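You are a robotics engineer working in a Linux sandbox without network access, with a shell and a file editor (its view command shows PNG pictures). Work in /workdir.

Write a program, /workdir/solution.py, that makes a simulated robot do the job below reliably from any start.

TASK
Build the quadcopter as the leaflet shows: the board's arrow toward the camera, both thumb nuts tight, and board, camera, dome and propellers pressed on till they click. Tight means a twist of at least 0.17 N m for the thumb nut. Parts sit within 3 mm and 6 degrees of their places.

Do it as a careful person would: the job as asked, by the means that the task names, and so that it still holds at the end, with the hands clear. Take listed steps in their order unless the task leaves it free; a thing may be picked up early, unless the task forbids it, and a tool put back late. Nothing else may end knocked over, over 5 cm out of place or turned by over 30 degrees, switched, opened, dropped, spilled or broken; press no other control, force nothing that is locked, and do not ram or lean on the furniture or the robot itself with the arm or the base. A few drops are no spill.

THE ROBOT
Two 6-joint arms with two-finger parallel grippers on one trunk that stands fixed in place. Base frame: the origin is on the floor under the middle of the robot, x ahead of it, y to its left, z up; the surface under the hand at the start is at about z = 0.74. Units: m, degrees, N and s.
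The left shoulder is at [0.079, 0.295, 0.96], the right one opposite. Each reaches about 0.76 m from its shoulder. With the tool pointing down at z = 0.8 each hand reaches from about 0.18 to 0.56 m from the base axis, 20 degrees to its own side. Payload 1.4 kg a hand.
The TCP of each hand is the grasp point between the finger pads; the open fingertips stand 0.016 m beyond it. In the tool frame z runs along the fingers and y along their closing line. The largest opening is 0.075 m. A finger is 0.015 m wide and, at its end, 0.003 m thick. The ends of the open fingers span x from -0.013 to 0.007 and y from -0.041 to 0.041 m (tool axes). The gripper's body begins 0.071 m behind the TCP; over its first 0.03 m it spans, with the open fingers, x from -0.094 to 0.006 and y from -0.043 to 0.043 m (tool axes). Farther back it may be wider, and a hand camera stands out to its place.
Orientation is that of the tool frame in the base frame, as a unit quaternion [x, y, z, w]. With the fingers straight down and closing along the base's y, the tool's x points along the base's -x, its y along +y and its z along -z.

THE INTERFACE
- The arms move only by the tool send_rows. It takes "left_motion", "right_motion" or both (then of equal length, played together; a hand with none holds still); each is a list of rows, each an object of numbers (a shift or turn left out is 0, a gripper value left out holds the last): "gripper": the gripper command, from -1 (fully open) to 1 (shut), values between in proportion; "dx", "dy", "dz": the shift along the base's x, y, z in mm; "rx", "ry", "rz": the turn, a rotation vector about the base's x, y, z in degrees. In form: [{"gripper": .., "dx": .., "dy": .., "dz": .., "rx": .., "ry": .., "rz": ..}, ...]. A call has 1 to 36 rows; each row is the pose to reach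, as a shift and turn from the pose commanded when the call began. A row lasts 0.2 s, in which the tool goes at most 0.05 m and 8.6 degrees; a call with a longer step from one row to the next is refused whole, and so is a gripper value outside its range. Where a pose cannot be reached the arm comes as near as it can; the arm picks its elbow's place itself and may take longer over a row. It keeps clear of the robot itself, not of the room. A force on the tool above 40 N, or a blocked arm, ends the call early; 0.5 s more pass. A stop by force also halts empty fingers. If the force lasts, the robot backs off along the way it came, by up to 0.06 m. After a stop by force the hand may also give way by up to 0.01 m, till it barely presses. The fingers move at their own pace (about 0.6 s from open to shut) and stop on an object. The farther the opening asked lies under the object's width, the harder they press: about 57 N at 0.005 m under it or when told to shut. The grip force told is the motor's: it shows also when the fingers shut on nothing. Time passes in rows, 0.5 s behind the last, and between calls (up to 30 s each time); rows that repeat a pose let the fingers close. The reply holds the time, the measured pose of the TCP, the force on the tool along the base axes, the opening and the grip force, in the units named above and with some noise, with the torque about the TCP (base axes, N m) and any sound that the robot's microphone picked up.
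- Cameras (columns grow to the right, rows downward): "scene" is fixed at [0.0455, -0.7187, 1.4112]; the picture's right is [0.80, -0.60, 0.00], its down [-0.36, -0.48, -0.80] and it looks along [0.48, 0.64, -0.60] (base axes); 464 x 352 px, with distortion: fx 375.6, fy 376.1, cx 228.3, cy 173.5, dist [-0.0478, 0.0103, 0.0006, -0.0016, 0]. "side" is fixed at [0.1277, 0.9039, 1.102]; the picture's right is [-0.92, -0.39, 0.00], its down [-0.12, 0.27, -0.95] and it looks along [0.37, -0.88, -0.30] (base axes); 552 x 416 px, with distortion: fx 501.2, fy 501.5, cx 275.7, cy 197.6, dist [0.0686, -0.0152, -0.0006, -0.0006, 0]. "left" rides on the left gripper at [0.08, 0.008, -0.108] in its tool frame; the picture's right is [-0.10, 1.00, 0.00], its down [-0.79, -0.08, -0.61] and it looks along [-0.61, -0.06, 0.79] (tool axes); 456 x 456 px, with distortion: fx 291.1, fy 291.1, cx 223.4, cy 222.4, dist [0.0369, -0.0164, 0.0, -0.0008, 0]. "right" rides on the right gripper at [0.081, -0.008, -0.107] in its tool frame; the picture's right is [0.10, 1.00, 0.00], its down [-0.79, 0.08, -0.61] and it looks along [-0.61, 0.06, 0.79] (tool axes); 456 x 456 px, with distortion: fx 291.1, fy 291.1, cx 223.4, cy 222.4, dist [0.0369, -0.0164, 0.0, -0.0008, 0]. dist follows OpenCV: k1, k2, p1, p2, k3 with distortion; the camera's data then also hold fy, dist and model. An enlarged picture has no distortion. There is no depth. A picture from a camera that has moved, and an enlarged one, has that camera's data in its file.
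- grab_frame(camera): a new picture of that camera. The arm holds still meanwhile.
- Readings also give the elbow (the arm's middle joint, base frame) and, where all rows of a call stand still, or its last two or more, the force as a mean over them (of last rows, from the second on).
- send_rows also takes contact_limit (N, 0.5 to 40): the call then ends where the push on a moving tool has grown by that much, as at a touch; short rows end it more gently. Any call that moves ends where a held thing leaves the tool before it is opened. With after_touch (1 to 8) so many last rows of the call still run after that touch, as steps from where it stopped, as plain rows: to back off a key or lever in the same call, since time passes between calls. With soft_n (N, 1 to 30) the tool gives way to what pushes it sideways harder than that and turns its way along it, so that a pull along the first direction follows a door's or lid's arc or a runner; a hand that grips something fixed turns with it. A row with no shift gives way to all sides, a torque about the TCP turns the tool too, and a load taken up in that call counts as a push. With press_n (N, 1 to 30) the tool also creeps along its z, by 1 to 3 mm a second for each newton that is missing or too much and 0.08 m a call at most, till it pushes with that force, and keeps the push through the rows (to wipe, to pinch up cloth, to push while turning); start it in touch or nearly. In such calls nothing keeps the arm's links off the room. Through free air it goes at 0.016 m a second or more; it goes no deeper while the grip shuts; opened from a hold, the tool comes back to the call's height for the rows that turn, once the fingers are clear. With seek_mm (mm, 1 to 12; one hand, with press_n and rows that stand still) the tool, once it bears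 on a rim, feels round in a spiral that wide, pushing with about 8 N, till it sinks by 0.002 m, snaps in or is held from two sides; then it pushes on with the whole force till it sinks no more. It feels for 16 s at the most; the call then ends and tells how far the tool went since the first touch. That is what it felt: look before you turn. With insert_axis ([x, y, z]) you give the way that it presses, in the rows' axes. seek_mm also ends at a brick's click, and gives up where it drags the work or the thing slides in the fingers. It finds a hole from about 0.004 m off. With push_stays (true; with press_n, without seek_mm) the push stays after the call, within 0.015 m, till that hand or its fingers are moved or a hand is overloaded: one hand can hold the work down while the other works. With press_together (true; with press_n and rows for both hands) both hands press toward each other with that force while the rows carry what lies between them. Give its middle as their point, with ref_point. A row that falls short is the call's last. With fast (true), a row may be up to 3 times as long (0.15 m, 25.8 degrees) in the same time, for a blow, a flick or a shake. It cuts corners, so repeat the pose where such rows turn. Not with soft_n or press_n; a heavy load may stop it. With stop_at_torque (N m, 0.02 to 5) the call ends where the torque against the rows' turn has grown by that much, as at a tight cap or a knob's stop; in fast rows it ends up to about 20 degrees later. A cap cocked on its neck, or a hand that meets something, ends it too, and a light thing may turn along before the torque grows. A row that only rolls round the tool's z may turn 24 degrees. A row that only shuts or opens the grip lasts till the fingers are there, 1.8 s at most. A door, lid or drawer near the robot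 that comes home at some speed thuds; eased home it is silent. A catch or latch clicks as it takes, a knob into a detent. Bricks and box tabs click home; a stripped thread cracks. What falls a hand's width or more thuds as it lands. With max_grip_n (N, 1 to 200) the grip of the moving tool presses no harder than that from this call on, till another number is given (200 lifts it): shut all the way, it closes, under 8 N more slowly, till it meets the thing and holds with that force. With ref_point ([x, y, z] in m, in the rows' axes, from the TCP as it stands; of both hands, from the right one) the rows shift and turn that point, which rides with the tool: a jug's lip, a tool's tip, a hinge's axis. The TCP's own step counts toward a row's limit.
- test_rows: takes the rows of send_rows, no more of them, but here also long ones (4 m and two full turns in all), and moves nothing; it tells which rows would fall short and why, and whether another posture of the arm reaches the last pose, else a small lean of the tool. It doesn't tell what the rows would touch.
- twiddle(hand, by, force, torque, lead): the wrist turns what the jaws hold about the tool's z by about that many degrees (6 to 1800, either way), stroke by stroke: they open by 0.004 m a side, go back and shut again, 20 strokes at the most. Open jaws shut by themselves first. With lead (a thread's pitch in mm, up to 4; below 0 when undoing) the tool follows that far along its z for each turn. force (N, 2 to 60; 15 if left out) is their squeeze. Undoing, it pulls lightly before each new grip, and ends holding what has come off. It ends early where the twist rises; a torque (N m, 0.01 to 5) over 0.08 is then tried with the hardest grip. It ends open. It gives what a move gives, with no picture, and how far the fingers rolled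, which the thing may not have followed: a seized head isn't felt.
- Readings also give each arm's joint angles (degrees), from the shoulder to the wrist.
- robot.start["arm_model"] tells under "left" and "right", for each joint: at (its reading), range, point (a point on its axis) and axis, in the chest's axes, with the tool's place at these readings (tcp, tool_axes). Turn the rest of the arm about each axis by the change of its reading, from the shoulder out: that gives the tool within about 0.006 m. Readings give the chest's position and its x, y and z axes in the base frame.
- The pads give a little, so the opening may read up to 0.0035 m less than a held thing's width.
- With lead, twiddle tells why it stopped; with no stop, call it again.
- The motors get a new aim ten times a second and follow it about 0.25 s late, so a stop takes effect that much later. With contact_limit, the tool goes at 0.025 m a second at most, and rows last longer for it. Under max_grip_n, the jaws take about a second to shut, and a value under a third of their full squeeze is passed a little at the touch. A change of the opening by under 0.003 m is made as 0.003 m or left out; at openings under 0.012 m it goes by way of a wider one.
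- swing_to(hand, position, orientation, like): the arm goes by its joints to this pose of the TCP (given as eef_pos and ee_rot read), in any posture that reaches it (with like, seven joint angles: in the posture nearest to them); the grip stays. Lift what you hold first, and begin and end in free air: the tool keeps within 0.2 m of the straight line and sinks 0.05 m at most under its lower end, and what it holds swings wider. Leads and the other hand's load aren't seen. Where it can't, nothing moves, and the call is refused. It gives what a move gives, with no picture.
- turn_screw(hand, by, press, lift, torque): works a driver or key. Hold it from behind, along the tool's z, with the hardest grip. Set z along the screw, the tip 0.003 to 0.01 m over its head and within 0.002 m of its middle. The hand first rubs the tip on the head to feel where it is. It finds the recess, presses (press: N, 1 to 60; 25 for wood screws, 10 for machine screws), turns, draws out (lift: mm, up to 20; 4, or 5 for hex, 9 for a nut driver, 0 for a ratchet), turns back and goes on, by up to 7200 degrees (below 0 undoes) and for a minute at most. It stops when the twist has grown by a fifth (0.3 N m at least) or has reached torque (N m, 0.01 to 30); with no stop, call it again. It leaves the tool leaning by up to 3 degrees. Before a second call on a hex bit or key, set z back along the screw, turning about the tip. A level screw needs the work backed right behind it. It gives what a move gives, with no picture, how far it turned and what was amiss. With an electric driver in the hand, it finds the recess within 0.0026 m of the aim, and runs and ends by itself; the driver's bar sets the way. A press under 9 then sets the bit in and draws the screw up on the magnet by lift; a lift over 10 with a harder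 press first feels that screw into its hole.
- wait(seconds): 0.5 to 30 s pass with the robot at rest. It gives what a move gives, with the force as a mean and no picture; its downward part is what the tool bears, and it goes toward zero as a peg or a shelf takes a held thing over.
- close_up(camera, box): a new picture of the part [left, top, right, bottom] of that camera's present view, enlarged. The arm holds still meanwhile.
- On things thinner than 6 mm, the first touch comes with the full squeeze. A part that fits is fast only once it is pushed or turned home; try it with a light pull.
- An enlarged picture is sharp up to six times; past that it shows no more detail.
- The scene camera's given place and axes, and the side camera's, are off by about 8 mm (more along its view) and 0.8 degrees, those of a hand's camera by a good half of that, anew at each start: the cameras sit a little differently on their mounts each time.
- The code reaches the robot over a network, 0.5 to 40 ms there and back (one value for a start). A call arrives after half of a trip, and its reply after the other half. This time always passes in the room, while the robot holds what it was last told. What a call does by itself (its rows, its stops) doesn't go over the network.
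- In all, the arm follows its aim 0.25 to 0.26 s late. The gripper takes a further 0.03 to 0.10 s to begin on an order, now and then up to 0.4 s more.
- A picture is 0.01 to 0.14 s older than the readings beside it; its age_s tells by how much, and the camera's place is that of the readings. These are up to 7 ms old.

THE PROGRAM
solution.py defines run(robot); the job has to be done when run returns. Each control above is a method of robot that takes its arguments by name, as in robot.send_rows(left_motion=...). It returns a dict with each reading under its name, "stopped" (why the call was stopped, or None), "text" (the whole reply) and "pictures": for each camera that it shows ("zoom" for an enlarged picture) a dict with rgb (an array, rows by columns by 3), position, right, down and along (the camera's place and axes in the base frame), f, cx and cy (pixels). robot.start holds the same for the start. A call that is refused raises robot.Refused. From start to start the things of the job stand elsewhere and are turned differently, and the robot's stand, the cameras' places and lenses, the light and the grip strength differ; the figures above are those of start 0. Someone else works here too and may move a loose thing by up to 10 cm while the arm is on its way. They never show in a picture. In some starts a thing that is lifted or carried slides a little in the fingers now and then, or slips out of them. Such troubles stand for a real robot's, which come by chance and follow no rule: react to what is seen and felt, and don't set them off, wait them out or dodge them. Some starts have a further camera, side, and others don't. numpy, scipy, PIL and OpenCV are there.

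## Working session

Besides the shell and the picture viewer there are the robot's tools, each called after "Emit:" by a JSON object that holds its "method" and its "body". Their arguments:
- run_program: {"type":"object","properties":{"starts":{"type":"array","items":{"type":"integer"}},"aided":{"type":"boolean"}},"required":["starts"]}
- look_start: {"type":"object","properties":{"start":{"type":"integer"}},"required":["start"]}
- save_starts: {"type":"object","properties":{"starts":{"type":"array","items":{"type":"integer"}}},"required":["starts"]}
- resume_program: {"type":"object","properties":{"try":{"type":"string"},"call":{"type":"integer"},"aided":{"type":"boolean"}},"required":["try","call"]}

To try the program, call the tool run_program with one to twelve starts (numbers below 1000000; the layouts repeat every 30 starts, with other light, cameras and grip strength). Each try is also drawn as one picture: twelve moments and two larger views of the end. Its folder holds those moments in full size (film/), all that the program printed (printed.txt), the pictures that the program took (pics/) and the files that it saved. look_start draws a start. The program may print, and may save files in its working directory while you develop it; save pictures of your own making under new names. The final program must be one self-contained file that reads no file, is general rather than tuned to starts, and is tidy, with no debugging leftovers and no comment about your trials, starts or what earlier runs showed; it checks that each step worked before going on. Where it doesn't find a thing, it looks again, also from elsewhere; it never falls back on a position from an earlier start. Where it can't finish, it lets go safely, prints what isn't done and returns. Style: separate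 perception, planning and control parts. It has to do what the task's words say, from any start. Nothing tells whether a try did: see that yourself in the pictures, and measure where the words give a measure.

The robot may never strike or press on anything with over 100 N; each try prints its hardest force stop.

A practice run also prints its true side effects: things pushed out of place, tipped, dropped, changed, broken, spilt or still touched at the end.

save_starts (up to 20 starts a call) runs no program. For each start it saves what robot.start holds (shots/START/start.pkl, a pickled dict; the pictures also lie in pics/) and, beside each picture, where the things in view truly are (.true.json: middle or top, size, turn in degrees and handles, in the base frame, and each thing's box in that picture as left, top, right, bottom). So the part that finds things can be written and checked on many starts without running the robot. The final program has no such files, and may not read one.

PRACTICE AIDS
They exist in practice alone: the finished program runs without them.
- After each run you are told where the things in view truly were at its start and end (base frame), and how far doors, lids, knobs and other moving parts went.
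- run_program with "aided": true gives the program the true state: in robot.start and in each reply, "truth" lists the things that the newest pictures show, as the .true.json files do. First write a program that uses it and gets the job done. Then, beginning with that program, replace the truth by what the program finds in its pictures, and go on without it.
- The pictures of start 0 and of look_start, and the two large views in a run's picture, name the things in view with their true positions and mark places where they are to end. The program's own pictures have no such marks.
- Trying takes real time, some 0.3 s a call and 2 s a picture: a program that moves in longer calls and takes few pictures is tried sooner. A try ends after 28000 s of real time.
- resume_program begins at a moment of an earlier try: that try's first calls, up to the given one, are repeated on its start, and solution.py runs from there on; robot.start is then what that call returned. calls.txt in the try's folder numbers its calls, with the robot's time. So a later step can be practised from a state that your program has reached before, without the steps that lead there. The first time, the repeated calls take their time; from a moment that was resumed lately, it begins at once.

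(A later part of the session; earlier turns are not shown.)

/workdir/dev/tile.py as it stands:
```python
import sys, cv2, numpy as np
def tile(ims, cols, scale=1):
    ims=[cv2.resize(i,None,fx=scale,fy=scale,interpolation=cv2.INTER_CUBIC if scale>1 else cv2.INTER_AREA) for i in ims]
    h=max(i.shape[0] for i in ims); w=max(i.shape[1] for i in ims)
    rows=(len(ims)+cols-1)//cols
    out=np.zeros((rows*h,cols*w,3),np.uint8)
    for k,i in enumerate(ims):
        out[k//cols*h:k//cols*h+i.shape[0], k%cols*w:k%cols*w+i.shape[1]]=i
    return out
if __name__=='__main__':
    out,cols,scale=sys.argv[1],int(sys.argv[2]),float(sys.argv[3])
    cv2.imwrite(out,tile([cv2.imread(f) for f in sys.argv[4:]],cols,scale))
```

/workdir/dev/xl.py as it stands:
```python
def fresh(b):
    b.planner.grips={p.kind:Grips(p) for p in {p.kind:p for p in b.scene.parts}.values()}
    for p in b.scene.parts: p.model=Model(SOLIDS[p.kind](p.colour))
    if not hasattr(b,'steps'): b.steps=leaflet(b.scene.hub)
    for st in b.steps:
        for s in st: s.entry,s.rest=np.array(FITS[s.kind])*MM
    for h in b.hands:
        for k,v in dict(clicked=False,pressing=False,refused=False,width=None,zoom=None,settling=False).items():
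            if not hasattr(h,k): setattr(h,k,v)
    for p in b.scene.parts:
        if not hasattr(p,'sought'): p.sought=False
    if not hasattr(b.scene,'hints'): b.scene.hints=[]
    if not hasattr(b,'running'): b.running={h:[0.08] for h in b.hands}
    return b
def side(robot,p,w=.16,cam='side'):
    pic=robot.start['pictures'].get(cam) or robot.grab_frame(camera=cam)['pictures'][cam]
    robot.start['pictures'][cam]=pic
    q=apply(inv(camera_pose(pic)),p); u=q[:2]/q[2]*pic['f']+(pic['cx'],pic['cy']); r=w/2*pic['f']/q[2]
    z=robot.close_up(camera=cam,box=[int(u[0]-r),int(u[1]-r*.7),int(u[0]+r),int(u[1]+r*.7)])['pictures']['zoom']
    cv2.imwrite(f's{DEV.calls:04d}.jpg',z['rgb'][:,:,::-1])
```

Emit:
{"method": "run_program", "body": {"starts": [90,99,103,104,106,107,108,109,111,112,115,117]}}

```text
start 90: the program ran to its end; ended at 1203 s after 1122 calls; force stops 0; side effects: none; picture: runs/041_start90/film.png
truly, at the start (base frame, m): quadcopter hub middle [0.515, 0.034, 0.773], turned 179.0 degrees; motor arm middle [0.477, -0.193, 0.765], turned -165.0 degrees; rotor guard middle [0.454, -0.354, 0.754], turned 132.0 degrees; motor arm middle [0.459, 0.146, 0.765], turned -178.0 degrees; rotor guard middle [0.621, 0.267, 0.754], turned 89.0 degrees; motor arm middle [0.481, 0.264, 0.765], turned 92.0 degrees; rotor guard middle [0.596, 0.393, 0.754], turned -78.0 degrees; motor arm middle [0.634, -0.167, 0.765], turned -113.0 degrees; rotor guard middle [0.678, -0.345, 0.754], turned -70.0 degrees; top plate middle [0.49, -0.1, 0.748], turned 0.0 degrees; flight battery middle [0.294, 0.305, 0.755], turned 24.0 degrees; kit propeller middle [0.295, -0.302, 0.748], turned -96.0 degrees; kit propeller middle [0.364, 0.382,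 0.748], turned 175.0 degrees; kit propeller middle [0.442, 0.426, 0.748], turned 1.0 degrees; kit propeller middle [0.374, 0.022, 0.748], turned 3.0 degrees; control board middle [0.372, 0.31, 0.745], turned 150.0 degrees
truly, at the end (base frame, m): quadcopter hub middle [0.357, 0.001, 0.773], turned -93.0 degrees; motor arm middle [0.3, 0.064, 0.766], turned 132.0 degrees; rotor guard middle [0.446, -0.094, 0.778], turned -46.0 degrees; motor arm middle [0.295, -0.057, 0.766], turned -136.0 degrees; rotor guard middle [0.271, 0.097, 0.778], turned 132.0 degrees; motor arm middle [0.42, 0.058, 0.766], turned 44.0 degrees; rotor guard middle [0.452, 0.09, 0.778], turned 44.0 degrees; motor arm middle [0.415, -0.061, 0.766], turned -46.0 degrees; rotor guard middle [0.263, -0.088, 0.778], turned -136.0 degrees; top plate middle [0.357, 0.0, 0.772], turned -93.0 degrees; flight battery middle [0.356, 0.0, 0.783], turned 86.0 degrees; kit propeller middle [0.272, -0.08, 0.791], turned -137.0 degrees; kit propeller middle [0.278, 0.088, 0.791], turned 133.0 degrees; kit propeller middle [0.443, 0.081, 0.791], turned 44.0 degrees; kit propeller middle [0.438, -0.085, 0.791], turned -45.0 degrees; control board middle [0.357, 0.001, 0.756], turned -93.0 degrees
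Setback: the blue prop is not where it was.
Setback: the right hand was stopped.

start 99: the program ran to its end; ended at 233 s after 249 calls; force stops 0; side effects: none; picture: runs/041_start99/film.png
truly, at the start (base frame, m): quadcopter hub middle [0.497, 0.059, 0.773], turned -106.0 degrees; motor arm middle [0.33, -0.231, 0.765], turned 43.0 degrees; rotor guard middle [0.668, -0.179, 0.754], turned -71.0 degrees; motor arm middle [0.407, 0.241, 0.765], turned 82.0 degrees; rotor guard middle [0.599, 0.27, 0.754], turned 76.0 degrees; motor arm middle [0.484, 0.22, 0.765], turned 93.0 degrees; rotor guard middle [0.578, 0.392, 0.754], turned 90.0 degrees; motor arm middle [0.48, -0.25, 0.765], turned -100.0 degrees; rotor guard middle [0.72, -0.324, 0.754], turned 166.0 degrees; top plate middle [0.511, -0.093, 0.748], turned -6.0 degrees; flight battery middle [0.34, 0.098, 0.755], turned -56.0 degrees; kit propeller middle [0.379, -0.365, 0.748], turned 178.0 degrees; kit propeller middle [0.302, 0.265, 0.748], turned 172.0 degrees; kit propeller middle [0.339, 0.429, 0.748], turned 1.0 degrees; kit propeller middle [0.418, -0.278, 0.748], turned 92.0 degrees; control board middle [0.299, 0.347, 0.745], turned 104.0 degrees
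truly, at the end (base frame, m): quadcopter hub middle [0.361, -0.022, 0.773], turned -90.0 degrees; motor arm middle [0.33, -0.231, 0.765], turned 43.0 degrees; rotor guard middle [0.668, -0.179, 0.754], turned -71.0 degrees; motor arm middle [0.407, 0.241, 0.765], turned 82.0 degrees; rotor guard middle [0.599, 0.27, 0.754], turned 76.0 degrees; motor arm middle [0.484, 0.22, 0.765], turned 93.0 degrees; rotor guard middle [0.578, 0.392, 0.754], turned 90.0 degrees; motor arm middle [0.48, -0.25, 0.765], turned -100.0 degrees; rotor guard middle [0.72, -0.324, 0.754], turned 166.0 degrees; top plate middle [0.541, -0.282, 0.748], turned -90.0 degrees; flight battery middle [0.34, 0.098, 0.755], turned -56.0 degrees; kit propeller middle [0.379, -0.365, 0.748], turned 178.0 degrees; kit propeller middle [0.302, 0.265, 0.748], turned 172.0 degrees; kit propeller middle [0.339, 0.429, 0.748], turned 1.0 degrees; kit propeller middle [0.418, -0.278, 0.748], turned 92.0 degrees; control board middle [0.361, -0.022, 0.756], turned -90.0 degrees
Setback: there is no room for the black plate.
Setback: there is no room for the black plate.
Setback: there is no room for the black plate.
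Setback: there is no room for the black plate.
Setback: there is no room for the black plate.
Setback: there is no room for the black plate.
Setback: there is no room for the black plate.
Setback: there is no room for the black plate.
Setback: there is no room for the black plate.
Setback: there is no room for the black plate.
Not done: the white arm.
Not done: the white arm.
Not done: the red arm.
Not done: the red arm.
Not done: the black plate.
Not done: the purple nut.
Not done: the purple nut.
Not done: the yellow guard.
Not done: the yellow guard.
Not done: the yellow guard.
Not done: the yellow guard.
Not done: the blue prop.
Not done: the orange prop.
Not done: the blue prop.
Not done: the orange prop.
Not done: the teal battery.
Not done: the white dome.

start 103: the program ran to its end; ended at 1127 s after 1065 calls; force stops 0; side effects: none; picture: runs/041_start103/film.png
truly, at the start (base frame, m): quadcopter hub middle [0.533, 0.03, 0.773], turned -92.0 degrees; motor arm middle [0.32, -0.214, 0.765], turned 142.0 degrees; rotor guard middle [0.632, -0.156, 0.754], turned -85.0 degrees; motor arm middle [0.366, 0.087, 0.765], turned 48.0 degrees; rotor guard middle [0.596, 0.195, 0.754], turned 71.0 degrees; motor arm middle [0.46, 0.3, 0.765], turned -132.0 degrees; rotor guard middle [0.703, 0.355, 0.754], turned 90.0 degrees; motor arm middle [0.441, -0.239, 0.765], turned -97.0 degrees; rotor guard middle [0.583, -0.289, 0.754], turned -70.0 degrees; top plate middle [0.459, -0.12, 0.748], turned -3.0 degrees; flight battery middle [0.331, 0.336, 0.755], turned 5.0 degrees; kit propeller middle [0.356, -0.334, 0.748], turned 99.0 degrees; kit propeller middle [0.545, 0.411, 0.748], turned 12.0 degrees; kit propeller middle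 [0.324, 0.422, 0.748], turned -178.0 degrees; kit propeller middle [0.446, -0.361, 0.748], turned 9.0 degrees; control board middle [0.435, 0.209, 0.745], turned -91.0 degrees
truly, at the end (base frame, m): quadcopter hub middle [0.36, 0.006, 0.773], turned -92.0 degrees; motor arm middle [0.302, 0.068, 0.766], turned 133.0 degrees; rotor guard middle [0.267, -0.084, 0.778], turned -135.0 degrees; motor arm middle [0.299, -0.053, 0.766], turned -135.0 degrees; rotor guard middle [0.454, 0.094, 0.778], turned 44.0 degrees; motor arm middle [0.422, 0.064, 0.766], turned 44.0 degrees; rotor guard middle [0.272, 0.102, 0.778], turned 132.0 degrees; motor arm middle [0.418, -0.055, 0.766], turned -45.0 degrees; rotor guard middle [0.45, -0.087, 0.778], turned -45.0 degrees; top plate middle [0.359, 0.007, 0.772], turned 87.0 degrees; flight battery middle [0.36, 0.007, 0.783], turned -93.0 degrees; kit propeller middle [0.275, -0.076, 0.791], turned 44.0 degrees; kit propeller middle [0.28, 0.092, 0.791], turned -47.0 degrees; kit propeller middle [0.445, 0.086, 0.791], turned -137.0 degrees; kit propeller middle [0.442, -0.078, 0.791], turned -45.0 degrees; control board middle [0.36, 0.006, 0.756], turned -92.0 degrees

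start 104: the program ran to its end; ended at 1188 s after 1111 calls; force stops 0; side effects: none; picture: runs/041_start104/film.png
truly, at the start (base frame, m): quadcopter hub middle [0.446, -0.012, 0.773], turned -94.0 degrees; motor arm middle [0.291, -0.377, 0.765], turned 97.0 degrees; rotor guard middle [0.525, -0.268, 0.754], turned -89.0 degrees; motor arm middle [0.404, 0.107, 0.765], turned -5.0 degrees; rotor guard middle [0.536, 0.214, 0.754], turned 83.0 degrees; motor arm middle [0.396, 0.253, 0.765], turned 90.0 degrees; rotor guard middle [0.524, 0.347, 0.754], turned 79.0 degrees; motor arm middle [0.416, -0.277, 0.765], turned -95.0 degrees; rotor guard middle [0.594, -0.379, 0.754], turned 91.0 degrees; top plate middle [0.44, -0.15, 0.748], turned 0.0 degrees; flight battery middle [0.267, -0.026, 0.755], turned -55.0 degrees; kit propeller middle [0.317, -0.209, 0.748], turned -81.0 degrees; kit propeller middle [0.293, 0.259, 0.748], turned 82.0 degrees; kit propeller middle [0.352, 0.364, 0.748], turned -9.0 degrees; kit propeller middle [0.49, -0.391, 0.748], turned -73.0 degrees; control board middle [0.502, 0.104, 0.745], turned -104.0 degrees
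truly, at the end (base frame, m): quadcopter hub middle [0.361, -0.006, 0.773], turned -95.0 degrees; motor arm middle [0.306, 0.058, 0.766], turned 132.0 degrees; rotor guard middle [0.264, -0.092, 0.778], turned -138.0 degrees; motor arm middle [0.297, -0.062, 0.766], turned -138.0 degrees; rotor guard middle [0.276, 0.091, 0.778], turned 132.0 degrees; motor arm middle [0.425, 0.049, 0.766], turned 42.0 degrees; rotor guard middle [0.458, 0.079, 0.778], turned 41.0 degrees; motor arm middle [0.416, -0.071, 0.766], turned -49.0 degrees; rotor guard middle [0.445, -0.105, 0.778], turned -49.0 degrees; top plate middle [0.362, -0.007, 0.772], turned -95.0 degrees; flight battery middle [0.361, -0.007, 0.783], turned -95.0 degrees; kit propeller middle [0.272, -0.084, 0.791], turned -139.0 degrees; kit propeller middle [0.284, 0.082, 0.791], turned 133.0 degrees; kit propeller middle [0.449, 0.071, 0.791], turned 41.0 degrees; kit propeller middle [0.438, -0.095, 0.791], turned -48.0 degrees; control board middle [0.361, -0.006, 0.756], turned -95.0 degrees

start 106: the program ran to its end; ended at 188 s after 186 calls; force stops 0; side effects: none; picture: runs/041_start106/film.png
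truly, at the start (base frame, m): quadcopter hub middle [0.502, 0.109, 0.773], turned -78.0 degrees; motor arm middle [0.333, -0.18, 0.765], turned -67.0 degrees; rotor guard middle [0.608, -0.11, 0.754], turned -91.0 degrees; motor arm middle [0.338, 0.349, 0.765], turned -65.0 degrees; rotor guard middle [0.587, 0.311, 0.754], turned 90.0 degrees; motor arm middle [0.468, 0.385, 0.765], turned 115.0 degrees; rotor guard middle [0.615, 0.443, 0.754], turned 82.0 degrees; motor arm middle [0.421, -0.173, 0.765], turned -77.0 degrees; rotor guard middle [0.688, -0.249, 0.754], turned 96.0 degrees; top plate middle [0.482, -0.046, 0.748], turned 0.0 degrees; flight battery middle [0.335, 0.221, 0.755], turned -114.0 degrees; kit propeller middle [0.428, -0.292, 0.748], turned -22.0 degrees; kit propeller middle [0.563, 0.232, 0.748], turned -8.0 degrees; kit propeller middle [0.423, 0.485, 0.748], turned 4.0 degrees; kit propeller middle [0.528, -0.211, 0.748], turned -7.0 degrees; control board middle [0.664, 0.103, 0.745], turned -168.0 degrees
truly, at the end (base frame, m): quadcopter hub middle [0.358, 0.038, 0.773], turned -90.0 degrees; motor arm middle [0.333, -0.18, 0.765], turned -67.0 degrees; rotor guard middle [0.608, -0.11, 0.754], turned -91.0 degrees; motor arm middle [0.338, 0.349, 0.765], turned -65.0 degrees; rotor guard middle [0.587, 0.311, 0.754], turned 90.0 degrees; motor arm middle [0.468, 0.385, 0.765], turned 115.0 degrees; rotor guard middle [0.615, 0.443, 0.754], turned 82.0 degrees; motor arm middle [0.421, -0.173, 0.765], turned -77.0 degrees; rotor guard middle [0.688, -0.249, 0.754], turned 96.0 degrees; top plate middle [0.519, -0.282, 0.748], turned -60.0 degrees; flight battery middle [0.335, 0.221, 0.755], turned -114.0 degrees; kit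 propeller middle [0.428, -0.292, 0.748], turned -22.0 degrees; kit propeller middle [0.563, 0.232, 0.748], turned -8.0 degrees; kit propeller middle [0.423, 0.485, 0.748], turned 4.0 degrees; kit propeller middle [0.528, -0.211, 0.748], turned -7.0 degrees; control board middle [0.414, 0.252, 0.745], turned -148.0 degrees
Setback: there is no room for the green board.
Setback: no way is found to go on with the green board.
Setback: no way is found to go on with the green board.
Setback: no way is found to go on with the green board.
Setback: no way is found to go on with the green board.
Setback: no way is found to go on with the green board.
Setback: no way is found to go on with the green board.
Setback: no way is found to go on with the green board.
Setback: no way is found to go on with the green board.
Setback: no way is found to go on with the green board.
Not done: the green board.
Not done: the white arm.
Not done: the white arm.
Not done: the red arm.
Not done: the red arm.
Not done: the black plate.
Not done: the purple nut.
Not done: the purple nut.
Not done: the yellow guard.
Not done: the yellow guard.
Not done: the yellow guard.
Not done: the yellow guard.
Not done: the blue prop.
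Not done: the orange prop.
Not done: the blue prop.
Not done: the orange prop.
Not done: the teal battery.
Not done: the white dome.

start 107: the program ran to its end; ended at 238 s after 258 calls; force stops 0; side effects: none; picture: runs/041_start107/film.png
truly, at the start (base frame, m): quadcopter hub middle [0.5, -0.015, 0.773], turned -90.0 degrees; motor arm middle [0.329, -0.239, 0.765], turned -151.0 degrees; rotor guard middle [0.62, -0.234, 0.754], turned -77.0 degrees; motor arm middle [0.397, 0.229, 0.765], turned 78.0 degrees; rotor guard middle [0.594, 0.22, 0.754], turned 87.0 degrees; motor arm middle [0.469, 0.22, 0.765], turned 91.0 degrees; rotor guard middle [0.609, 0.346, 0.754], turned 75.0 degrees; motor arm middle [0.466, -0.274, 0.765], turned 97.0 degrees; rotor guard middle [0.641, -0.38, 0.754], turned 128.0 degrees; top plate middle [0.49, -0.15, 0.748], turned 0.0 degrees; flight battery middle [0.536, 0.112, 0.755], turned 120.0 degrees; kit propeller middle [0.297, -0.019, 0.748], turned -103.0 degrees; kit propeller middle [0.46, 0.359, 0.748], turned 27.0 degrees; kit propeller middle [0.323, 0.29, 0.748], turned 88.0 degrees; kit propeller middle [0.372, -0.344, 0.748], turned 19.0 degrees; control board middle [0.309, 0.172, 0.745], turned -79.0 degrees
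truly, at the end (base frame, m): quadcopter hub middle [0.357, -0.039, 0.773], turned -90.0 degrees; motor arm middle [0.329, -0.239, 0.765], turned -151.0 degrees; rotor guard middle [0.623, -0.234, 0.754], turned -76.0 degrees; motor arm middle [0.397, 0.229, 0.765], turned 78.0 degrees; rotor guard middle [0.594, 0.22, 0.754], turned 87.0 degrees; motor arm middle [0.469, 0.22, 0.765], turned 91.0 degrees; rotor guard middle [0.609, 0.346, 0.754], turned 75.0 degrees; motor arm middle [0.466, -0.274, 0.765], turned 97.0 degrees; rotor guard middle [0.641, -0.38, 0.754], turned 128.0 degrees; top plate middle [0.532, -0.239, 0.764], turned -80.0 degrees; flight battery middle [0.536, 0.112, 0.755], turned 120.0 degrees; kit propeller middle [0.473, -0.379, 0.748], turned 179.0 degrees; kit propeller middle [0.46, 0.359, 0.748], turned 27.0 degrees; kit propeller middle [0.323, 0.29, 0.748], turned 88.0 degrees; kit propeller middle [0.372, -0.344, 0.748], turned 19.0 degrees; control board middle [0.357, -0.039, 0.756], turned -90.0 degrees
Setback: there is no room for the black plate.
Setback: there is no room for the black plate.
Setback: there is no room for the black plate.
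Setback: there is no room for the black plate.
Setback: there is no room for the black plate.
Setback: there is no room for the black plate.
Setback: there is no room for the black plate.
Setback: there is no room for the black plate.
Setback: there is no room for the black plate.
Setback: there is no room for the black plate.
Not done: the white arm.
Not done: the white arm.
Not done: the red arm.
Not done: the red arm.
Not done: the black plate.
Not done: the purple nut.
Not done: the purple nut.
Not done: the yellow guard.
Not done: the yellow guard.
Not done: the yellow guard.
Not done: the yellow guard.
Not done: the blue prop.
Not done: the orange prop.
Not done: the blue prop.
Not done: the orange prop.
Not done: the teal battery.
Not done: the white dome.

start 108: the program ran to its end; ended at 1247 s after 1174 calls; force stops 0; side effects: none; picture: runs/041_start108/film.png
truly, at the start (base frame, m): quadcopter hub middle [0.475, 0.105, 0.773], turned -100.0 degrees; motor arm middle [0.456, -0.187, 0.765], turned -152.0 degrees; rotor guard middle [0.615, -0.118, 0.754], turned -180.0 degrees; motor arm middle [0.42, 0.252, 0.765], turned 1.0 degrees; rotor guard middle [0.587, 0.308, 0.754], turned 91.0 degrees; motor arm middle [0.314, 0.176, 0.765], turned 97.0 degrees; rotor guard middle [0.576, 0.447, 0.754], turned 101.0 degrees; motor arm middle [0.32, -0.169, 0.765], turned -120.0 degrees; rotor guard middle [0.654, -0.255, 0.754], turned -10.0 degrees; top plate middle [0.486, -0.05, 0.748], turned -4.0 degrees; flight battery middle [0.612, 0.165, 0.755], turned -145.0 degrees; kit propeller middle [0.317, 0.036, 0.748], turned -176.0 degrees; kit propeller middle [0.429, 0.334, 0.748], turned 146.0 degrees; kit propeller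 middle [0.711, 0.355, 0.748], turned 69.0 degrees; kit propeller middle [0.386, -0.297, 0.748], turned -163.0 degrees; control board middle [0.338, -0.019, 0.745], turned -178.0 degrees
truly, at the end (base frame, m): quadcopter hub middle [0.374, -0.001, 0.773], turned -94.0 degrees; motor arm middle [0.311, -0.059, 0.766], turned -136.0 degrees; rotor guard middle [0.279, -0.089, 0.778], turned -136.0 degrees; motor arm middle [0.318, 0.062, 0.766], turned 132.0 degrees; rotor guard middle [0.288, 0.095, 0.778], turned 132.0 degrees; motor arm middle [0.437, 0.055, 0.766], turned 43.0 degrees; rotor guard middle [0.47, 0.085, 0.778], turned 42.0 degrees; motor arm middle [0.431, -0.064, 0.766], turned -47.0 degrees; rotor guard middle [0.461, -0.097, 0.778], turned -48.0 degrees; top plate middle [0.374, -0.002, 0.772], turned -94.0 degrees; flight battery middle [0.373, -0.002, 0.783], turned -94.0 degrees; kit propeller middle [0.461, 0.077, 0.791], turned -138.0 degrees; kit propeller middle [0.296, 0.086, 0.791], turned 133.0 degrees; kit propeller middle [0.288, -0.081, 0.791], turned 42.0 degrees; kit propeller middle [0.454, -0.088, 0.791], turned 133.0 degrees; control board middle [0.374, -0.001, 0.756], turned -94.0 degrees
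Setback: the black plate is not where it was.

start 109: the program ran to its end; ended at 1205 s after 1102 calls; force stops 0; side effects: none; picture: runs/041_start109/film.png
truly, at the start (base frame, m): quadcopter hub middle [0.505, -0.065, 0.773], turned -93.0 degrees; motor arm middle [0.354, -0.286, 0.765], turned -16.0 degrees; rotor guard middle [0.624, -0.293, 0.754], turned -90.0 degrees; motor arm middle [0.353, 0.166, 0.765], turned 113.0 degrees; rotor guard middle [0.606, 0.083, 0.754], turned 97.0 degrees; motor arm middle [0.473, 0.178, 0.765], turned 99.0 degrees; rotor guard middle [0.598, 0.232, 0.754], turned 111.0 degrees; motor arm middle [0.458, -0.325, 0.765], turned -96.0 degrees; rotor guard middle [0.619, -0.412, 0.754], turned -178.0 degrees; top plate middle [0.49, -0.2, 0.748], turned 0.0 degrees; flight battery middle [0.337, 0.041, 0.755], turned 90.0 degrees; kit propeller middle [0.436, -0.408, 0.748], turned -4.0 degrees; kit propeller middle [0.472, 0.305, 0.748], turned 65.0 degrees; kit propeller middle [0.342, 0.309, 0.748], turned -178.0 degrees; kit propeller middle [0.431, -0.464, 0.748], turned -1.0 degrees; control board middle [0.386, -0.095, 0.745], turned -121.0 degrees
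truly, at the end (base frame, m): quadcopter hub middle [0.351, -0.033, 0.773], turned -95.0 degrees; motor arm middle [0.287, -0.089, 0.766], turned -137.0 degrees; rotor guard middle [0.437, -0.13, 0.778], turned -48.0 degrees; motor arm middle [0.297, 0.032, 0.766], turned 129.0 degrees; rotor guard middle [0.449, 0.052, 0.778], turned 40.0 degrees; motor arm middle [0.415, 0.022, 0.766], turned 41.0 degrees; rotor guard middle [0.269, 0.067, 0.778], turned 129.0 degrees; motor arm middle [0.407, -0.097, 0.766], turned -48.0 degrees; rotor guard middle [0.254, -0.119, 0.778], turned -137.0 degrees; top plate middle [0.351, -0.033, 0.772], turned -95.0 degrees; flight battery middle [0.35, -0.032, 0.783], turned 85.0 degrees; kit propeller middle [0.263, -0.111, 0.791], turned 42.0 degrees; kit propeller middle [0.276, 0.058, 0.791], turned -50.0 degrees; kit propeller middle [0.44, 0.044, 0.791], turned 41.0 degrees; kit propeller middle [0.429, -0.121, 0.791], turned -47.0 degrees; control board middle [0.351, -0.033, 0.756], turned -94.0 degrees

start 111: the program ran to its end; ended at 839 s after 650 calls; force stops 0; side effects: none; picture: runs/041_start111/film.png
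truly, at the start (base frame, m): quadcopter hub middle [0.453, 0.031, 0.773], turned -90.0 degrees; motor arm middle [0.327, -0.191, 0.765], turned -84.0 degrees; rotor guard middle [0.543, -0.24, 0.754], turned -89.0 degrees; motor arm middle [0.3, 0.177, 0.765], turned 4.0 degrees; rotor guard middle [0.541, 0.21, 0.754], turned 87.0 degrees; motor arm middle [0.401, 0.213, 0.765], turned 96.0 degrees; rotor guard middle [0.531, 0.349, 0.754], turned -95.0 degrees; motor arm middle [0.438, -0.281, 0.765], turned -91.0 degrees; rotor guard middle [0.611, -0.38, 0.754], turned 148.0 degrees; top plate middle [0.456, -0.112, 0.748], turned 13.0 degrees; flight battery middle [0.234, 0.091, 0.755], turned -152.0 degrees; kit propeller middle [0.312, -0.357, 0.748], turned 70.0 degrees; kit propeller middle [0.404, 0.307, 0.748], turned -7.0 degrees; kit propeller middle [0.27, 0.338, 0.748], turned 179.0 degrees; kit propeller middle [0.46, -0.394, 0.748], turned 4.0 degrees; control board middle [0.578, 0.048, 0.745], turned 175.0 degrees
truly, at the end (base frame, m): quadcopter hub middle [0.363, 0.018, 0.773], turned -90.0 degrees; motor arm middle [0.327, -0.191, 0.765], turned -84.0 degrees; rotor guard middle [0.543, -0.24, 0.754], turned -89.0 degrees; motor arm middle [0.393, 0.375, 0.765], turned 1.0 degrees; rotor guard middle [0.541, 0.21, 0.754], turned 87.0 degrees; motor arm middle [0.418, 0.229, 0.765], turned -149.0 degrees; rotor guard middle [0.531, 0.349, 0.754], turned -95.0 degrees; motor arm middle [0.438, -0.281, 0.765], turned -91.0 degrees; rotor guard middle [0.611, -0.38, 0.754], turned 148.0 degrees; top plate middle [0.255, -0.286, 0.748], turned -89.0 degrees; flight battery middle [0.287, 0.253, 0.755], turned -89.0 degrees; kit propeller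 middle [0.312, -0.357, 0.748], turned 70.0 degrees; kit propeller middle [0.404, 0.307, 0.748], turned -7.0 degrees; kit propeller middle [0.27, 0.338, 0.748], turned 179.0 degrees; kit propeller middle [0.46, -0.394, 0.748], turned 4.0 degrees; control board middle [0.323, 0.424, 0.745], turned 105.0 degrees
Setback: the right hand was stopped on its way.
Setback: the green board is not held as it should be.
Setback: the green board is not to be found.
Setback: the green board is not to be found.
Setback: the green board is not to be found.
Setback: the green board is not to be found.
Setback: the green board is not to be found.
Setback: the green board is not to be found.
Setback: the green board is not to be found.
Setback: the green board is not to be found.
Not done: the green board.
Not done: the white arm.
Not done: the white arm.
Not done: the red arm.
Not done: the red arm.
Not done: the black plate.
Not done: the purple nut.
Not done: the purple nut.
Not done: the yellow guard.
Not done: the yellow guard.
Not done: the yellow guard.
Not done: the yellow guard.
Not done: the blue prop.
Not done: the orange prop.
Not done: the blue prop.
Not done: the orange prop.
Not done: the teal battery.
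Not done: the white dome.

start 112: the program ran to its end; ended at 1346 s after 1193 calls; force stops 0; side effects: none; picture: runs/041_start112/film.png
truly, at the start (base frame, m): quadcopter hub middle [0.5, -0.065, 0.773], turned -90.0 degrees; motor arm middle [0.348, -0.24, 0.765], turned 141.0 degrees; rotor guard middle [0.659, -0.271, 0.754], turned -68.0 degrees; motor arm middle [0.4, 0.167, 0.765], turned 67.0 degrees; rotor guard middle [0.515, 0.169, 0.754], turned 87.0 degrees; motor arm middle [0.618, 0.006, 0.765], turned 69.0 degrees; rotor guard middle [0.533, 0.306, 0.754], turned 92.0 degrees; motor arm middle [0.486, -0.318, 0.765], turned -83.0 degrees; rotor guard middle [0.641, -0.402, 0.754], turned -88.0 degrees; top plate middle [0.49, -0.2, 0.748], turned 0.0 degrees; flight battery middle [0.3, -0.052, 0.755], turned 2.0 degrees; kit propeller middle [0.451, -0.434, 0.748], turned 14.0 degrees; kit propeller middle [0.42, 0.308, 0.748], turned 111.0 degrees; kit propeller middle [0.305, 0.109, 0.748], turned -89.0 degrees; kit propeller middle [0.301, -0.361, 0.748], turned -27.0 degrees; control board middle [0.336, 0.299, 0.745], turned 123.0 degrees
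truly, at the end (base frame, m): quadcopter hub middle [0.37, -0.012, 0.773], turned -95.0 degrees; motor arm middle [0.315, 0.053, 0.766], turned 131.0 degrees; rotor guard middle [0.454, -0.11, 0.778], turned -50.0 degrees; motor arm middle [0.305, -0.066, 0.766], turned -141.0 degrees; rotor guard middle [0.286, 0.086, 0.778], turned 132.0 degrees; motor arm middle [0.434, 0.044, 0.766], turned 42.0 degrees; rotor guard middle [0.467, 0.074, 0.778], turned 41.0 degrees; motor arm middle [0.425, -0.076, 0.766], turned -50.0 degrees; rotor guard middle [0.27, -0.094, 0.778], turned -141.0 degrees; top plate middle [0.371, -0.012, 0.772], turned -95.0 degrees; flight battery middle [0.37, -0.012, 0.783], turned 85.0 degrees; kit propeller middle [0.28, -0.087, 0.791], turned 38.0 degrees; kit propeller middle [0.294, 0.077, 0.791], turned 132.0 degrees; kit propeller middle [0.458, 0.066, 0.791], turned 41.0 degrees; kit propeller middle [0.446, -0.101, 0.791], turned -49.0 degrees; control board middle [0.37, -0.012, 0.756], turned -96.0 degrees

start 115: the program ran to its end; ended at 1197 s after 1176 calls; force stops 1, the hardest at 40 N; side effects: none; picture: runs/041_start115/film.png
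truly, at the start (base frame, m): quadcopter hub middle [0.468, 0.04, 0.773], turned -88.0 degrees; motor arm middle [0.442, -0.225, 0.765], turned -93.0 degrees; rotor guard middle [0.635, -0.185, 0.754], turned -82.0 degrees; motor arm middle [0.441, 0.344, 0.765], turned -163.0 degrees; rotor guard middle [0.63, 0.264, 0.754], turned -93.0 degrees; motor arm middle [0.534, 0.179, 0.765], turned 89.0 degrees; rotor guard middle [0.612, 0.395, 0.754], turned 93.0 degrees; motor arm middle [0.641, 0.023, 0.765], turned -73.0 degrees; rotor guard middle [0.663, -0.34, 0.754], turned 57.0 degrees; top plate middle [0.445, -0.105, 0.748], turned -5.0 degrees; flight battery middle [0.314, 0.378, 0.755], turned -72.0 degrees; kit propeller middle [0.52, -0.333, 0.748], turned 13.0 degrees; kit propeller middle [0.437, 0.435, 0.748], turned 4.0 degrees; kit propeller middle [0.322, 0.262, 0.748], turned 44.0 degrees; kit propeller middle [0.329, -0.342, 0.748], turned 20.0 degrees; control board middle [0.313, -0.059, 0.745], turned -174.0 degrees
truly, at the end (base frame, m): quadcopter hub middle [0.357, 0.022, 0.773], turned -93.0 degrees; motor arm middle [0.294, -0.035, 0.766], turned -138.0 degrees; rotor guard middle [0.446, -0.072, 0.778], turned -45.0 degrees; motor arm middle [0.299, 0.084, 0.766], turned 134.0 degrees; rotor guard middle [0.451, 0.111, 0.778], turned 44.0 degrees; motor arm middle [0.419, 0.08, 0.766], turned 44.0 degrees; rotor guard middle [0.268, 0.116, 0.778], turned 134.0 degrees; motor arm middle [0.415, -0.04, 0.766], turned -46.0 degrees; rotor guard middle [0.261, -0.065, 0.778], turned -138.0 degrees; top plate middle [0.358, 0.022, 0.772], turned -93.0 degrees; flight battery middle [0.357, 0.022, 0.783], turned -93.0 degrees; kit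 propeller middle [0.27, -0.057, 0.791], turned 40.0 degrees; kit propeller middle [0.277, 0.107, 0.791], turned -45.0 degrees; kit propeller middle [0.442, 0.103, 0.791], turned 43.0 degrees; kit propeller middle [0.438, -0.064, 0.791], turned -45.0 degrees; control board middle [0.357, 0.022, 0.756], turned -93.0 degrees

start 117: the program ran to its end; ended at 1230 s after 1195 calls; force stops 0; side effects: none; picture: runs/041_start117/film.png
truly, at the start (base frame, m): quadcopter hub middle [0.45, -0.065, 0.773], turned -90.0 degrees; motor arm middle [0.275, -0.355, 0.765], turned -117.0 degrees; rotor guard middle [0.548, -0.31, 0.754], turned -93.0 degrees; motor arm middle [0.264, 0.159, 0.765], turned 112.0 degrees; rotor guard middle [0.515, 0.081, 0.754], turned -90.0 degrees; motor arm middle [0.388, 0.106, 0.765], turned -176.0 degrees; rotor guard middle [0.551, 0.281, 0.754], turned 90.0 degrees; motor arm middle [0.402, -0.323, 0.765], turned 135.0 degrees; rotor guard middle [0.641, -0.437, 0.754], turned 80.0 degrees; top plate middle [0.44, -0.2, 0.748], turned 0.0 degrees; flight battery middle [0.59, -0.093, 0.755], turned -81.0 degrees; kit propeller middle [0.386, -0.449, 0.748], turned -18.0 degrees; kit propeller middle [0.384, 0.221, 0.748], turned 60.0 degrees; kit propeller middle [0.687, 0.241, 0.748], turned 82.0 degrees; kit propeller middle [0.513, -0.447, 0.748], turned 86.0 degrees; control board middle [0.291, -0.168, 0.745], turned -112.0 degrees
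truly, at the end (base frame, m): quadcopter hub middle [0.371, 0.009, 0.773], turned -94.0 degrees; motor arm middle [0.308, -0.047, 0.766], turned -137.0 degrees; rotor guard middle [0.276, -0.078, 0.778], turned -137.0 degrees; motor arm middle [0.316, 0.073, 0.766], turned 131.0 degrees; rotor guard middle [0.468, 0.096, 0.778], turned 43.0 degrees; motor arm middle [0.435, 0.065, 0.766], turned 43.0 degrees; rotor guard middle [0.287, 0.107, 0.778], turned 132.0 degrees; motor arm middle [0.427, -0.055, 0.766], turned -49.0 degrees; rotor guard middle [0.456, -0.088, 0.778], turned -49.0 degrees; top plate middle [0.372, 0.009, 0.772], turned -95.0 degrees; flight battery middle [0.371, 0.008, 0.783], turned -95.0 degrees; kit propeller middle [0.284, -0.07, 0.791], turned 41.0 degrees; kit propeller middle [0.294, 0.098, 0.791], turned -48.0 degrees; kit propeller middle [0.459, 0.088, 0.791], turned -138.0 degrees; kit propeller middle [0.448, -0.08, 0.791], turned -48.0 degrees; control board middle [0.371, 0.009, 0.756], turned -95.0 degrees
```

```bash
cd /workdir && cat dev/lg.sh dev/lib.py dev/simplan.py && for s in 99 106 107; do echo == $s; grep -E "MOVE|SETBACK|RAKED|LOST" runs/041_start$s/log.txt | cut -c1-170 | head -24; done
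```

```text
#!/bin/bash
# lg.sh RUN [extra egrep -v pattern]
grep -vE " follow | try | Q |${2:-zzzz}" /workdir/runs/$1*/log.txt | sed -E 's/(left|right) joints allow[^]]*\]//; s/stopped=None//; s/  +/ /g' | cut -c1-${W:-190}
import sys,os,json,pickle,time,glob
sys.path.insert(0,'/workdir/dev')
for f in sorted(glob.glob('/workdir/src/*.py')): exec(compile(open(f).read(),f,'exec'))
from tile import tile
np.set_printoptions(linewidth=220,suppress=True,precision=2)
U=np.array([MM]*3+[DEG]*3)
def overlay(view,items,scale=2,flip=True):
    im=np.clip(view.rgb*np.array([190,185,170]),0,255).astype(np.uint8)[:,:,::-1]
    im=cv2.resize(im,None,fx=scale,fy=scale,interpolation=cv2.INTER_CUBIC)
    for k,(m,T) in enumerate(items):
        o=Outline(view,m,T,[x for j,x in enumerate(items) if j!=k],spacing=5/scale)
        for q,s in zip(view.pixels(apply(T,o.points)),o.signed):
            x,y=((q+.5)*scale-.5).round().astype(int); im[y:y+1+(scale>1.4),x:x+1+(scale>1.4)]=(0,255,0) if s else (255,0,255)
    return im[::-1,::-1].copy() if flip else im
exec(open('/workdir/dev/hooks.py').read())
DEV.f=sys.stdout; DEV.show=False
def topview(b,extra=()):
    sc=b.scene; s=900; im=np.full((int(.76*s),int(1.4*s),3),60,np.uint8)
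    px=lambda p:np.c_[(.7-p[...,1])*s,(.86-p[...,0])*s].round().astype(np.int32)
    if b.planner is not None:
        for q in px(GRID[b.planner.unknown.heights<TABLE]): cv2.rectangle(im,tuple(q-2),tuple(q+2),(170,170,170),-1)
    items=[(p.model,p.T) for p in sc.parts if p.state!='unseen']+list(extra); hs=[]
    for m,T in items:
        for h,f in zip(m.hulls(apply(T,m.corners)),m.features): hs.append((h[:,2].max(),px(h),np.clip(np.linalg.solve(TO_FEATURE,f)[::-1]*235,0,255)))
    for z,q,c in sorted(hs,key=lambda x:x[0]): cv2.fillConvexPoly(im,cv2.convexHull(q),tuple(map(float,c)))
    return im
exec(open('/workdir/dev/xl.py').read())
def load(run,call=None):
    d=glob.glob(f'/workdir/runs/{run}')[0]
    cs=sorted(int(f.split('_')[-1][:-4]) for f in glob.glob(d+'/snap_*.pkl'))
    c=cs[0] if call is None else max(x for x in cs if x<=call)
    return fresh(unsnap(f'{d}/snap_{c}.pkl',None))
exec(open('/workdir/dev/lib.py').read())
def simulate(run,call=None,pics=None,quiet=False):
    b=load(run,call); P=b.planner; sc=b.scene; out=[]; n=0; t0=time.time()
    while b.left_to_do() and n<70:
        seats=b.left_to_do()[0]; n+=1
        placed=next((s for s in seats if s.part),None)
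        if placed:
            if placed.kind=='nut':
                hand=b.hands[0] if placed.T[1,3]>sc.hub.T[1,3] else b.hands[1]
                if P.steadying(b.other(hand),placed.part.T[:3,3]) is None: out.append('NOHOLD')
                if not [h for h in range(180,-181,-5) if hand.gauge.margin(on_nut(placed.part,h))>4]: out.append('NOHEAD')
            placed.done=True; continue
        m=P.next_move(seats)
        if m is None:
            out.append(f'STUCK {seats[0]}'); 
            if pics is not None: pics.append(topview(b))
            break
        p=m.part; tilt=180-tilt_of(m.tool)
        if m.stroke is not None:
            out.append(f'RAKE {p.kind} c{m.cost:.0f} t{tilt:.0f} L{length(m.stroke)*1e3:.0f} turn{yaw_of(inv(p.T)@m.goal):.0f}')
            if pics is not None: pics.append(topview(b,[(p.model,m.goal),(gripper_model(0),p.T@m.tool)]))
        elif not m.seat: out.append(f'{p.kind}>{tilt:.0f}')
        elif m.cost>7: out.append(f'{p.kind}!{m.cost:.0f}')
        if m.seat:
            s=m.seat; s.local=s.local@inv(s.T)@m.goal; s.part=p; s.done=p.kind!='nut'; p.state='mounted'; p.parent=s.parent; p.local=s.local
        else: p.local=m.goal
    print(run,n,f'{time.time()-t0:.0f}s',' '.join(out),flush=True); return b
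if __name__=='__main__':
    pics=[]
    for r in sys.argv[2:]: simulate(r,pics=pics)
    for i,p in enumerate(pics): cv2.imwrite(f'/tmp/sp_{sys.argv[1]}_{i}.png',p)
== 99
60 54s MOVE red camera right 1.48 tilt 0.00 [31.02 -0.16] [ 35. -28.] -90.00 aside
78 70s MOVE purple nut right 0.65 tilt 0.00 [ 38.06 -10.32] [ 49. -34.] 0.00 aside
96 85s MOVE grey hub left 2.44 tilt 24.00 [48.68  6.24] [35.5 -2. ] -90.00 aside
116 104s MOVE red camera right 0.17 tilt 0.00 [ 34.96 -28.03] [29.35 -1.73] -90.14 seat
152 146s MOVE green board left 3.25 tilt 0.00 [29.12 35.23] [35.09 -1.75] -90.19 seat
200 194s MOVE black plate right 3.63 tilt 8.00 [50.02 -8.95] [ 53. -28.] -90.00 aside
215 213s SETBACK there is no room for the black plate
215 213s MOVE black plate right 2.21 tilt 8.03 [ 52.97 -27.82] [ 53. -28.] -90.00 aside
218 214s SETBACK there is no room for the black plate
218 214s MOVE black plate right 2.21 tilt 8.01 [ 53.02 -27.86] [ 53. -28.] -90.00 aside
221 216s SETBACK there is no room for the black plate
221 216s MOVE black plate right 2.21 tilt 8.04 [ 53.02 -27.86] [ 53. -28.] -90.00 aside
224 217s SETBACK there is no room for the black plate
224 217s MOVE black plate right 2.21 tilt 8.01 [ 53.02 -27.87] [ 53. -28.] -90.00 aside
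227 219s SETBACK there is no room for the black plate
227 219s MOVE black plate right 2.21 tilt 8.05 [ 53.02 -27.86] [ 53. -28.] -90.00 aside
230 220s SETBACK there is no room for the black plate
230 220s MOVE black plate right 2.21 tilt 8.01 [ 53.02 -27.86] [ 53. -28.] -90.00 aside
233 222s SETBACK there is no room for the black plate
233 222s MOVE black plate right 2.21 tilt 8.03 [ 53.02 -27.86] [ 53. -28.] -90.00 aside
236 223s SETBACK there is no room for the black plate
236 223s MOVE black plate right 2.21 tilt 8.02 [ 53.02 -27.86] [ 53. -28.] -90.00 aside
239 224s SETBACK there is no room for the black plate
239 224s MOVE black plate right 2.21 tilt 8.03 [ 53.02 -27.88] [ 53. -28.] -90.00 aside
== 106
57 50s MOVE black plate right 4.06 tilt 8.00 [47.41 -4.24] [ 51. -28.] -60.00 aside
75 68s MOVE red camera left 0.41 tilt 0.00 [33.28  8.32] [41. 26.] -90.00 aside
94 87s MOVE purple nut left 0.66 tilt 0.00 [34.45  0.89] [47. 28.] 0.00 aside
112 103s MOVE grey hub left 2.00 tilt 24.00 [49.44 11.42] [35.5  4. ] -90.00 aside
130 117s MOVE red camera left 0.15 tilt 0.00 [40.99 26.05] [29.32  4.37] -90.57 seat
165 157s MOVE green board left 5.23 tilt 48.00 [65.66 10.75] [41. 26.] -150.00 aside
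182 176s SETBACK there is no room for the green board
182 176s SETBACK no way is found to go on with the green board
182 176s SETBACK no way is found to go on with the green board
182 176s SETBACK no way is found to go on with the green board
182 176s SETBACK no way is found to go on with the green board
182 176s SETBACK no way is found to go on with the green board
182 176s SETBACK no way is found to go on with the green board
182 176s SETBACK no way is found to go on with the green board
182 176s SETBACK no way is found to go on with the green board
182 176s SETBACK no way is found to go on with the green board
== 107
61 56s MOVE orange prop right 1.78 tilt 0.00 [29.17 -1.83] [ 47. -38.] 0.00 aside
83 76s MOVE red camera right 0.89 tilt 0.00 [39.24 -8.26] [ 37. -28.] -90.00 aside
102 93s MOVE grey hub right 3.60 tilt 24.00 [49.52 -1.52] [35.5 -4. ] -90.00 aside
121 108s MOVE red camera right 0.15 tilt 0.00 [ 36.72 -28.  ] [29.56 -4.08] -89.63 seat
173 162s MOVE green board left 0.27 tilt 0.00 [30.22 17.11] [35.17 -4.03] -89.60 seat
206 197s MOVE black plate right 3.49 tilt 8.00 [ 48.49 -15.1 ] [ 53. -26.] -90.00 aside
224 218s SETBACK there is no room for the black plate
224 218s MOVE black plate right 2.20 tilt 8.20 [ 53.   -25.83] [ 53. -26.] -90.00 aside
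227 220s SETBACK there is no room for the black plate
227 220s MOVE black plate right 2.20 tilt 8.20 [ 53.05 -25.97] [ 53. -26.] -90.00 aside
230 221s SETBACK there is no room for the black plate
230 221s MOVE black plate right 2.20 tilt 8.17 [ 53.1  -25.96] [ 53. -26.] -90.00 aside
233 223s SETBACK there is no room for the black plate
233 223s MOVE black plate right 2.20 tilt 8.22 [ 53.13 -26.07] [ 53. -26.] -90.00 aside
236 224s SETBACK there is no room for the black plate
236 224s MOVE black plate right 2.20 tilt 8.20 [ 52.91 -26.07] [ 53. -26.] -90.00 aside
239 226s SETBACK there is no room for the black plate
239 226s MOVE black plate right 2.20 tilt 8.20 [ 52.9  -26.07] [ 53. -26.] -90.00 aside
242 227s SETBACK there is no room for the black plate
242 227s MOVE black plate right 2.20 tilt 8.22 [ 52.91 -26.07] [ 53. -26.] -90.00 aside
245 228s SETBACK there is no room for the black plate
245 228s MOVE black plate right 2.20 tilt 8.19 [ 53.1  -26.07] [ 53. -26.] -90.00 aside
248 230s SETBACK there is no room for the black plate
248 230s MOVE black plate right 2.20 tilt 8.22 [ 53.02 -26.06] [ 53. -26.] -90.00 aside
```

```bash
cd /workdir && grep -E "MOVE|SETBACK|RAKED|LOST" runs/041_start111/log.txt | cut -c1-170 | head -30; cat dev/hooks.py
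```

```text
59 53s MOVE purple nut right 0.62 tilt 0.00 [28.26  0.77] [ 25. -18.] 0.00 aside
77 69s MOVE grey hub left 2.00 tilt 24.00 [45.12  3.68] [36.5  2. ] -90.00 aside
98 90s MOVE red camera left 0.30 tilt 0.00 [31.55 29.05] [30.44  2.46] -90.15 seat
122 111s LOST grey hub
122 111s LOST white arm
122 111s LOST blue prop
135 137s SETBACK the right hand was stopped on its way
158 175s MOVE black plate right 4.67 tilt 0.00 [ 45.38 -10.72] [ 25. -28.] -90.00 aside
177 197s MOVE teal battery left 3.11 tilt 0.00 [23.36  9.9 ] [29. 26.] 90.00 aside
196 216s MOVE red arm left 0.53 tilt 0.00 [33.34 18.56] [43. 38.] 0.00 aside
214 231s MOVE white arm left 0.64 tilt 0.00 [39.94 25.13] [39. 22.] -150.00 aside
232 250s MOVE green board left 4.09 tilt 32.00 [57.7   5.17] [33. 46.] -120.00 aside
246 263s SETBACK the green board is not held as it should be
247 265s MOVE green board left 0.33 tilt 32.56 [32.61 45.92] [33. 46.] -120.00 aside
256 272s LOST green board
305 343s SETBACK the green board is not to be found
355 415s SETBACK the green board is not to be found
405 486s SETBACK the green board is not to be found
454 556s SETBACK the green board is not to be found
503 627s SETBACK the green board is not to be found
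552 697s SETBACK the green board is not to be found
601 768s SETBACK the green board is not to be found
650 839s SETBACK the green board is not to be found
import pickle, os, sys, time, traceback
U=np.array([MM]*3+[DEG]*3)
np.set_printoptions(linewidth=250,suppress=True,precision=2)
class DEV: calls=0; t=0.0; f=None; n=0; show=True
def fmt(x):
    if isinstance(x,(float,np.floating)): return f'{x:.2f}'
    if isinstance(x,tuple): return '('+' '.join(fmt(y) for y in x)+')'
    if isinstance(x,dict) and 'text' in x:
        extra=[l for l in x['text'].split('\n') if not any(l.startswith(k+':') for k in x if k not in('stopped',))]
        return f"stopped={x.get('stopped')} "+' | '.join(extra)[:700]+' '+' '.join(f"{k}={v}" for k,v in x.items() if k not in('text','pictures','stopped','t') and not k.startswith(('left_','right_','chest')))
    return str(x)
def log(*a):
    if DEV.f is None: DEV.f=open('log.txt','a',buffering=1)
    if a[0]=='Q': a=a[:5]+tuple(' '.join(f'{v:.3f}' for v in x) for x in a[5:])
    if a[0]=='rows': r=a[4]; h=a[1]; a=a+('F',r[h+'_force'],'M',r[h+'_torque'],'w',r[h+'_width'])
    DEV.f.write(f'{DEV.calls} {DEV.t:.0f}s '+' '.join(fmt(x) for x in a)+'\n')
def show(scene,hand,view,tag,extra=()):
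    if not DEV.show: return
    im=np.clip(view.rgb*np.array([190,185,170]),0,255).astype(np.uint8)[:,:,::-1].copy()
    items=scene._around(hand,view)+list(extra)
    for k,(m,T) in enumerate(items):
        o=Outline(view,m,T,[x for j,x in enumerate(items) if j!=k],spacing=4)
        for q,s in zip(view.pixels(apply(T,o.points)).round().astype(int),o.signed): im[q[1],q[0]]=(0,255,0) if s else (255,0,255)
    cv2.putText(im,f'{DEV.calls} {tag}',(4,448),0,.5,(0,255,255))
    cv2.imwrite(f'o{DEV.calls:04d}_{tag}.jpg',im,[1,92,cv2.IMWRITE_JPEG_SAMPLING_FACTOR,cv2.IMWRITE_JPEG_SAMPLING_FACTOR_444])
class Spy:
    def __init__(s,r): s._r=r; s.start=r.start; s.Refused=r.Refused
    def __getattr__(s,k):
        f=getattr(s._r,k)
        def g(**kw):
            DEV.calls+=1; r=f(**kw); DEV.t=r.get('t',DEV.t); return r
        return g
class Pk(pickle.Pickler):
    def persistent_id(s,o):
        if isinstance(o,Spy): return 'robot'
        if isinstance(o,type) and globals().get(o.__name__) is o and o.__module__==Spy.__module__: return 'C'+o.__name__
def snap(b,name):
    for h in b.hands:
        h.zoom=None
        if h.view is not None: h.view._smooth,h.view._fields={},{}
    with open(f'snap_{name}.pkl','wb') as f: Pk(f,2).dump((b,DEV.calls))
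    log('SNAP',name)
def unsnap(path,robot):
    class Up(pickle.Unpickler):
        def persistent_load(s,p): return robot if p=='robot' else globals()[p[1:]]
    b,DEV.calls=Up(open(path,'rb')).load(); b.troubles=(Setback,robot.Refused if robot else Setback); return b
def checkpoint(b,shaken=False):
    if b.planner and not shaken:
        t=b.troubles; b.troubles=None; snap(b,str(DEV.calls)); b.troubles=t
```

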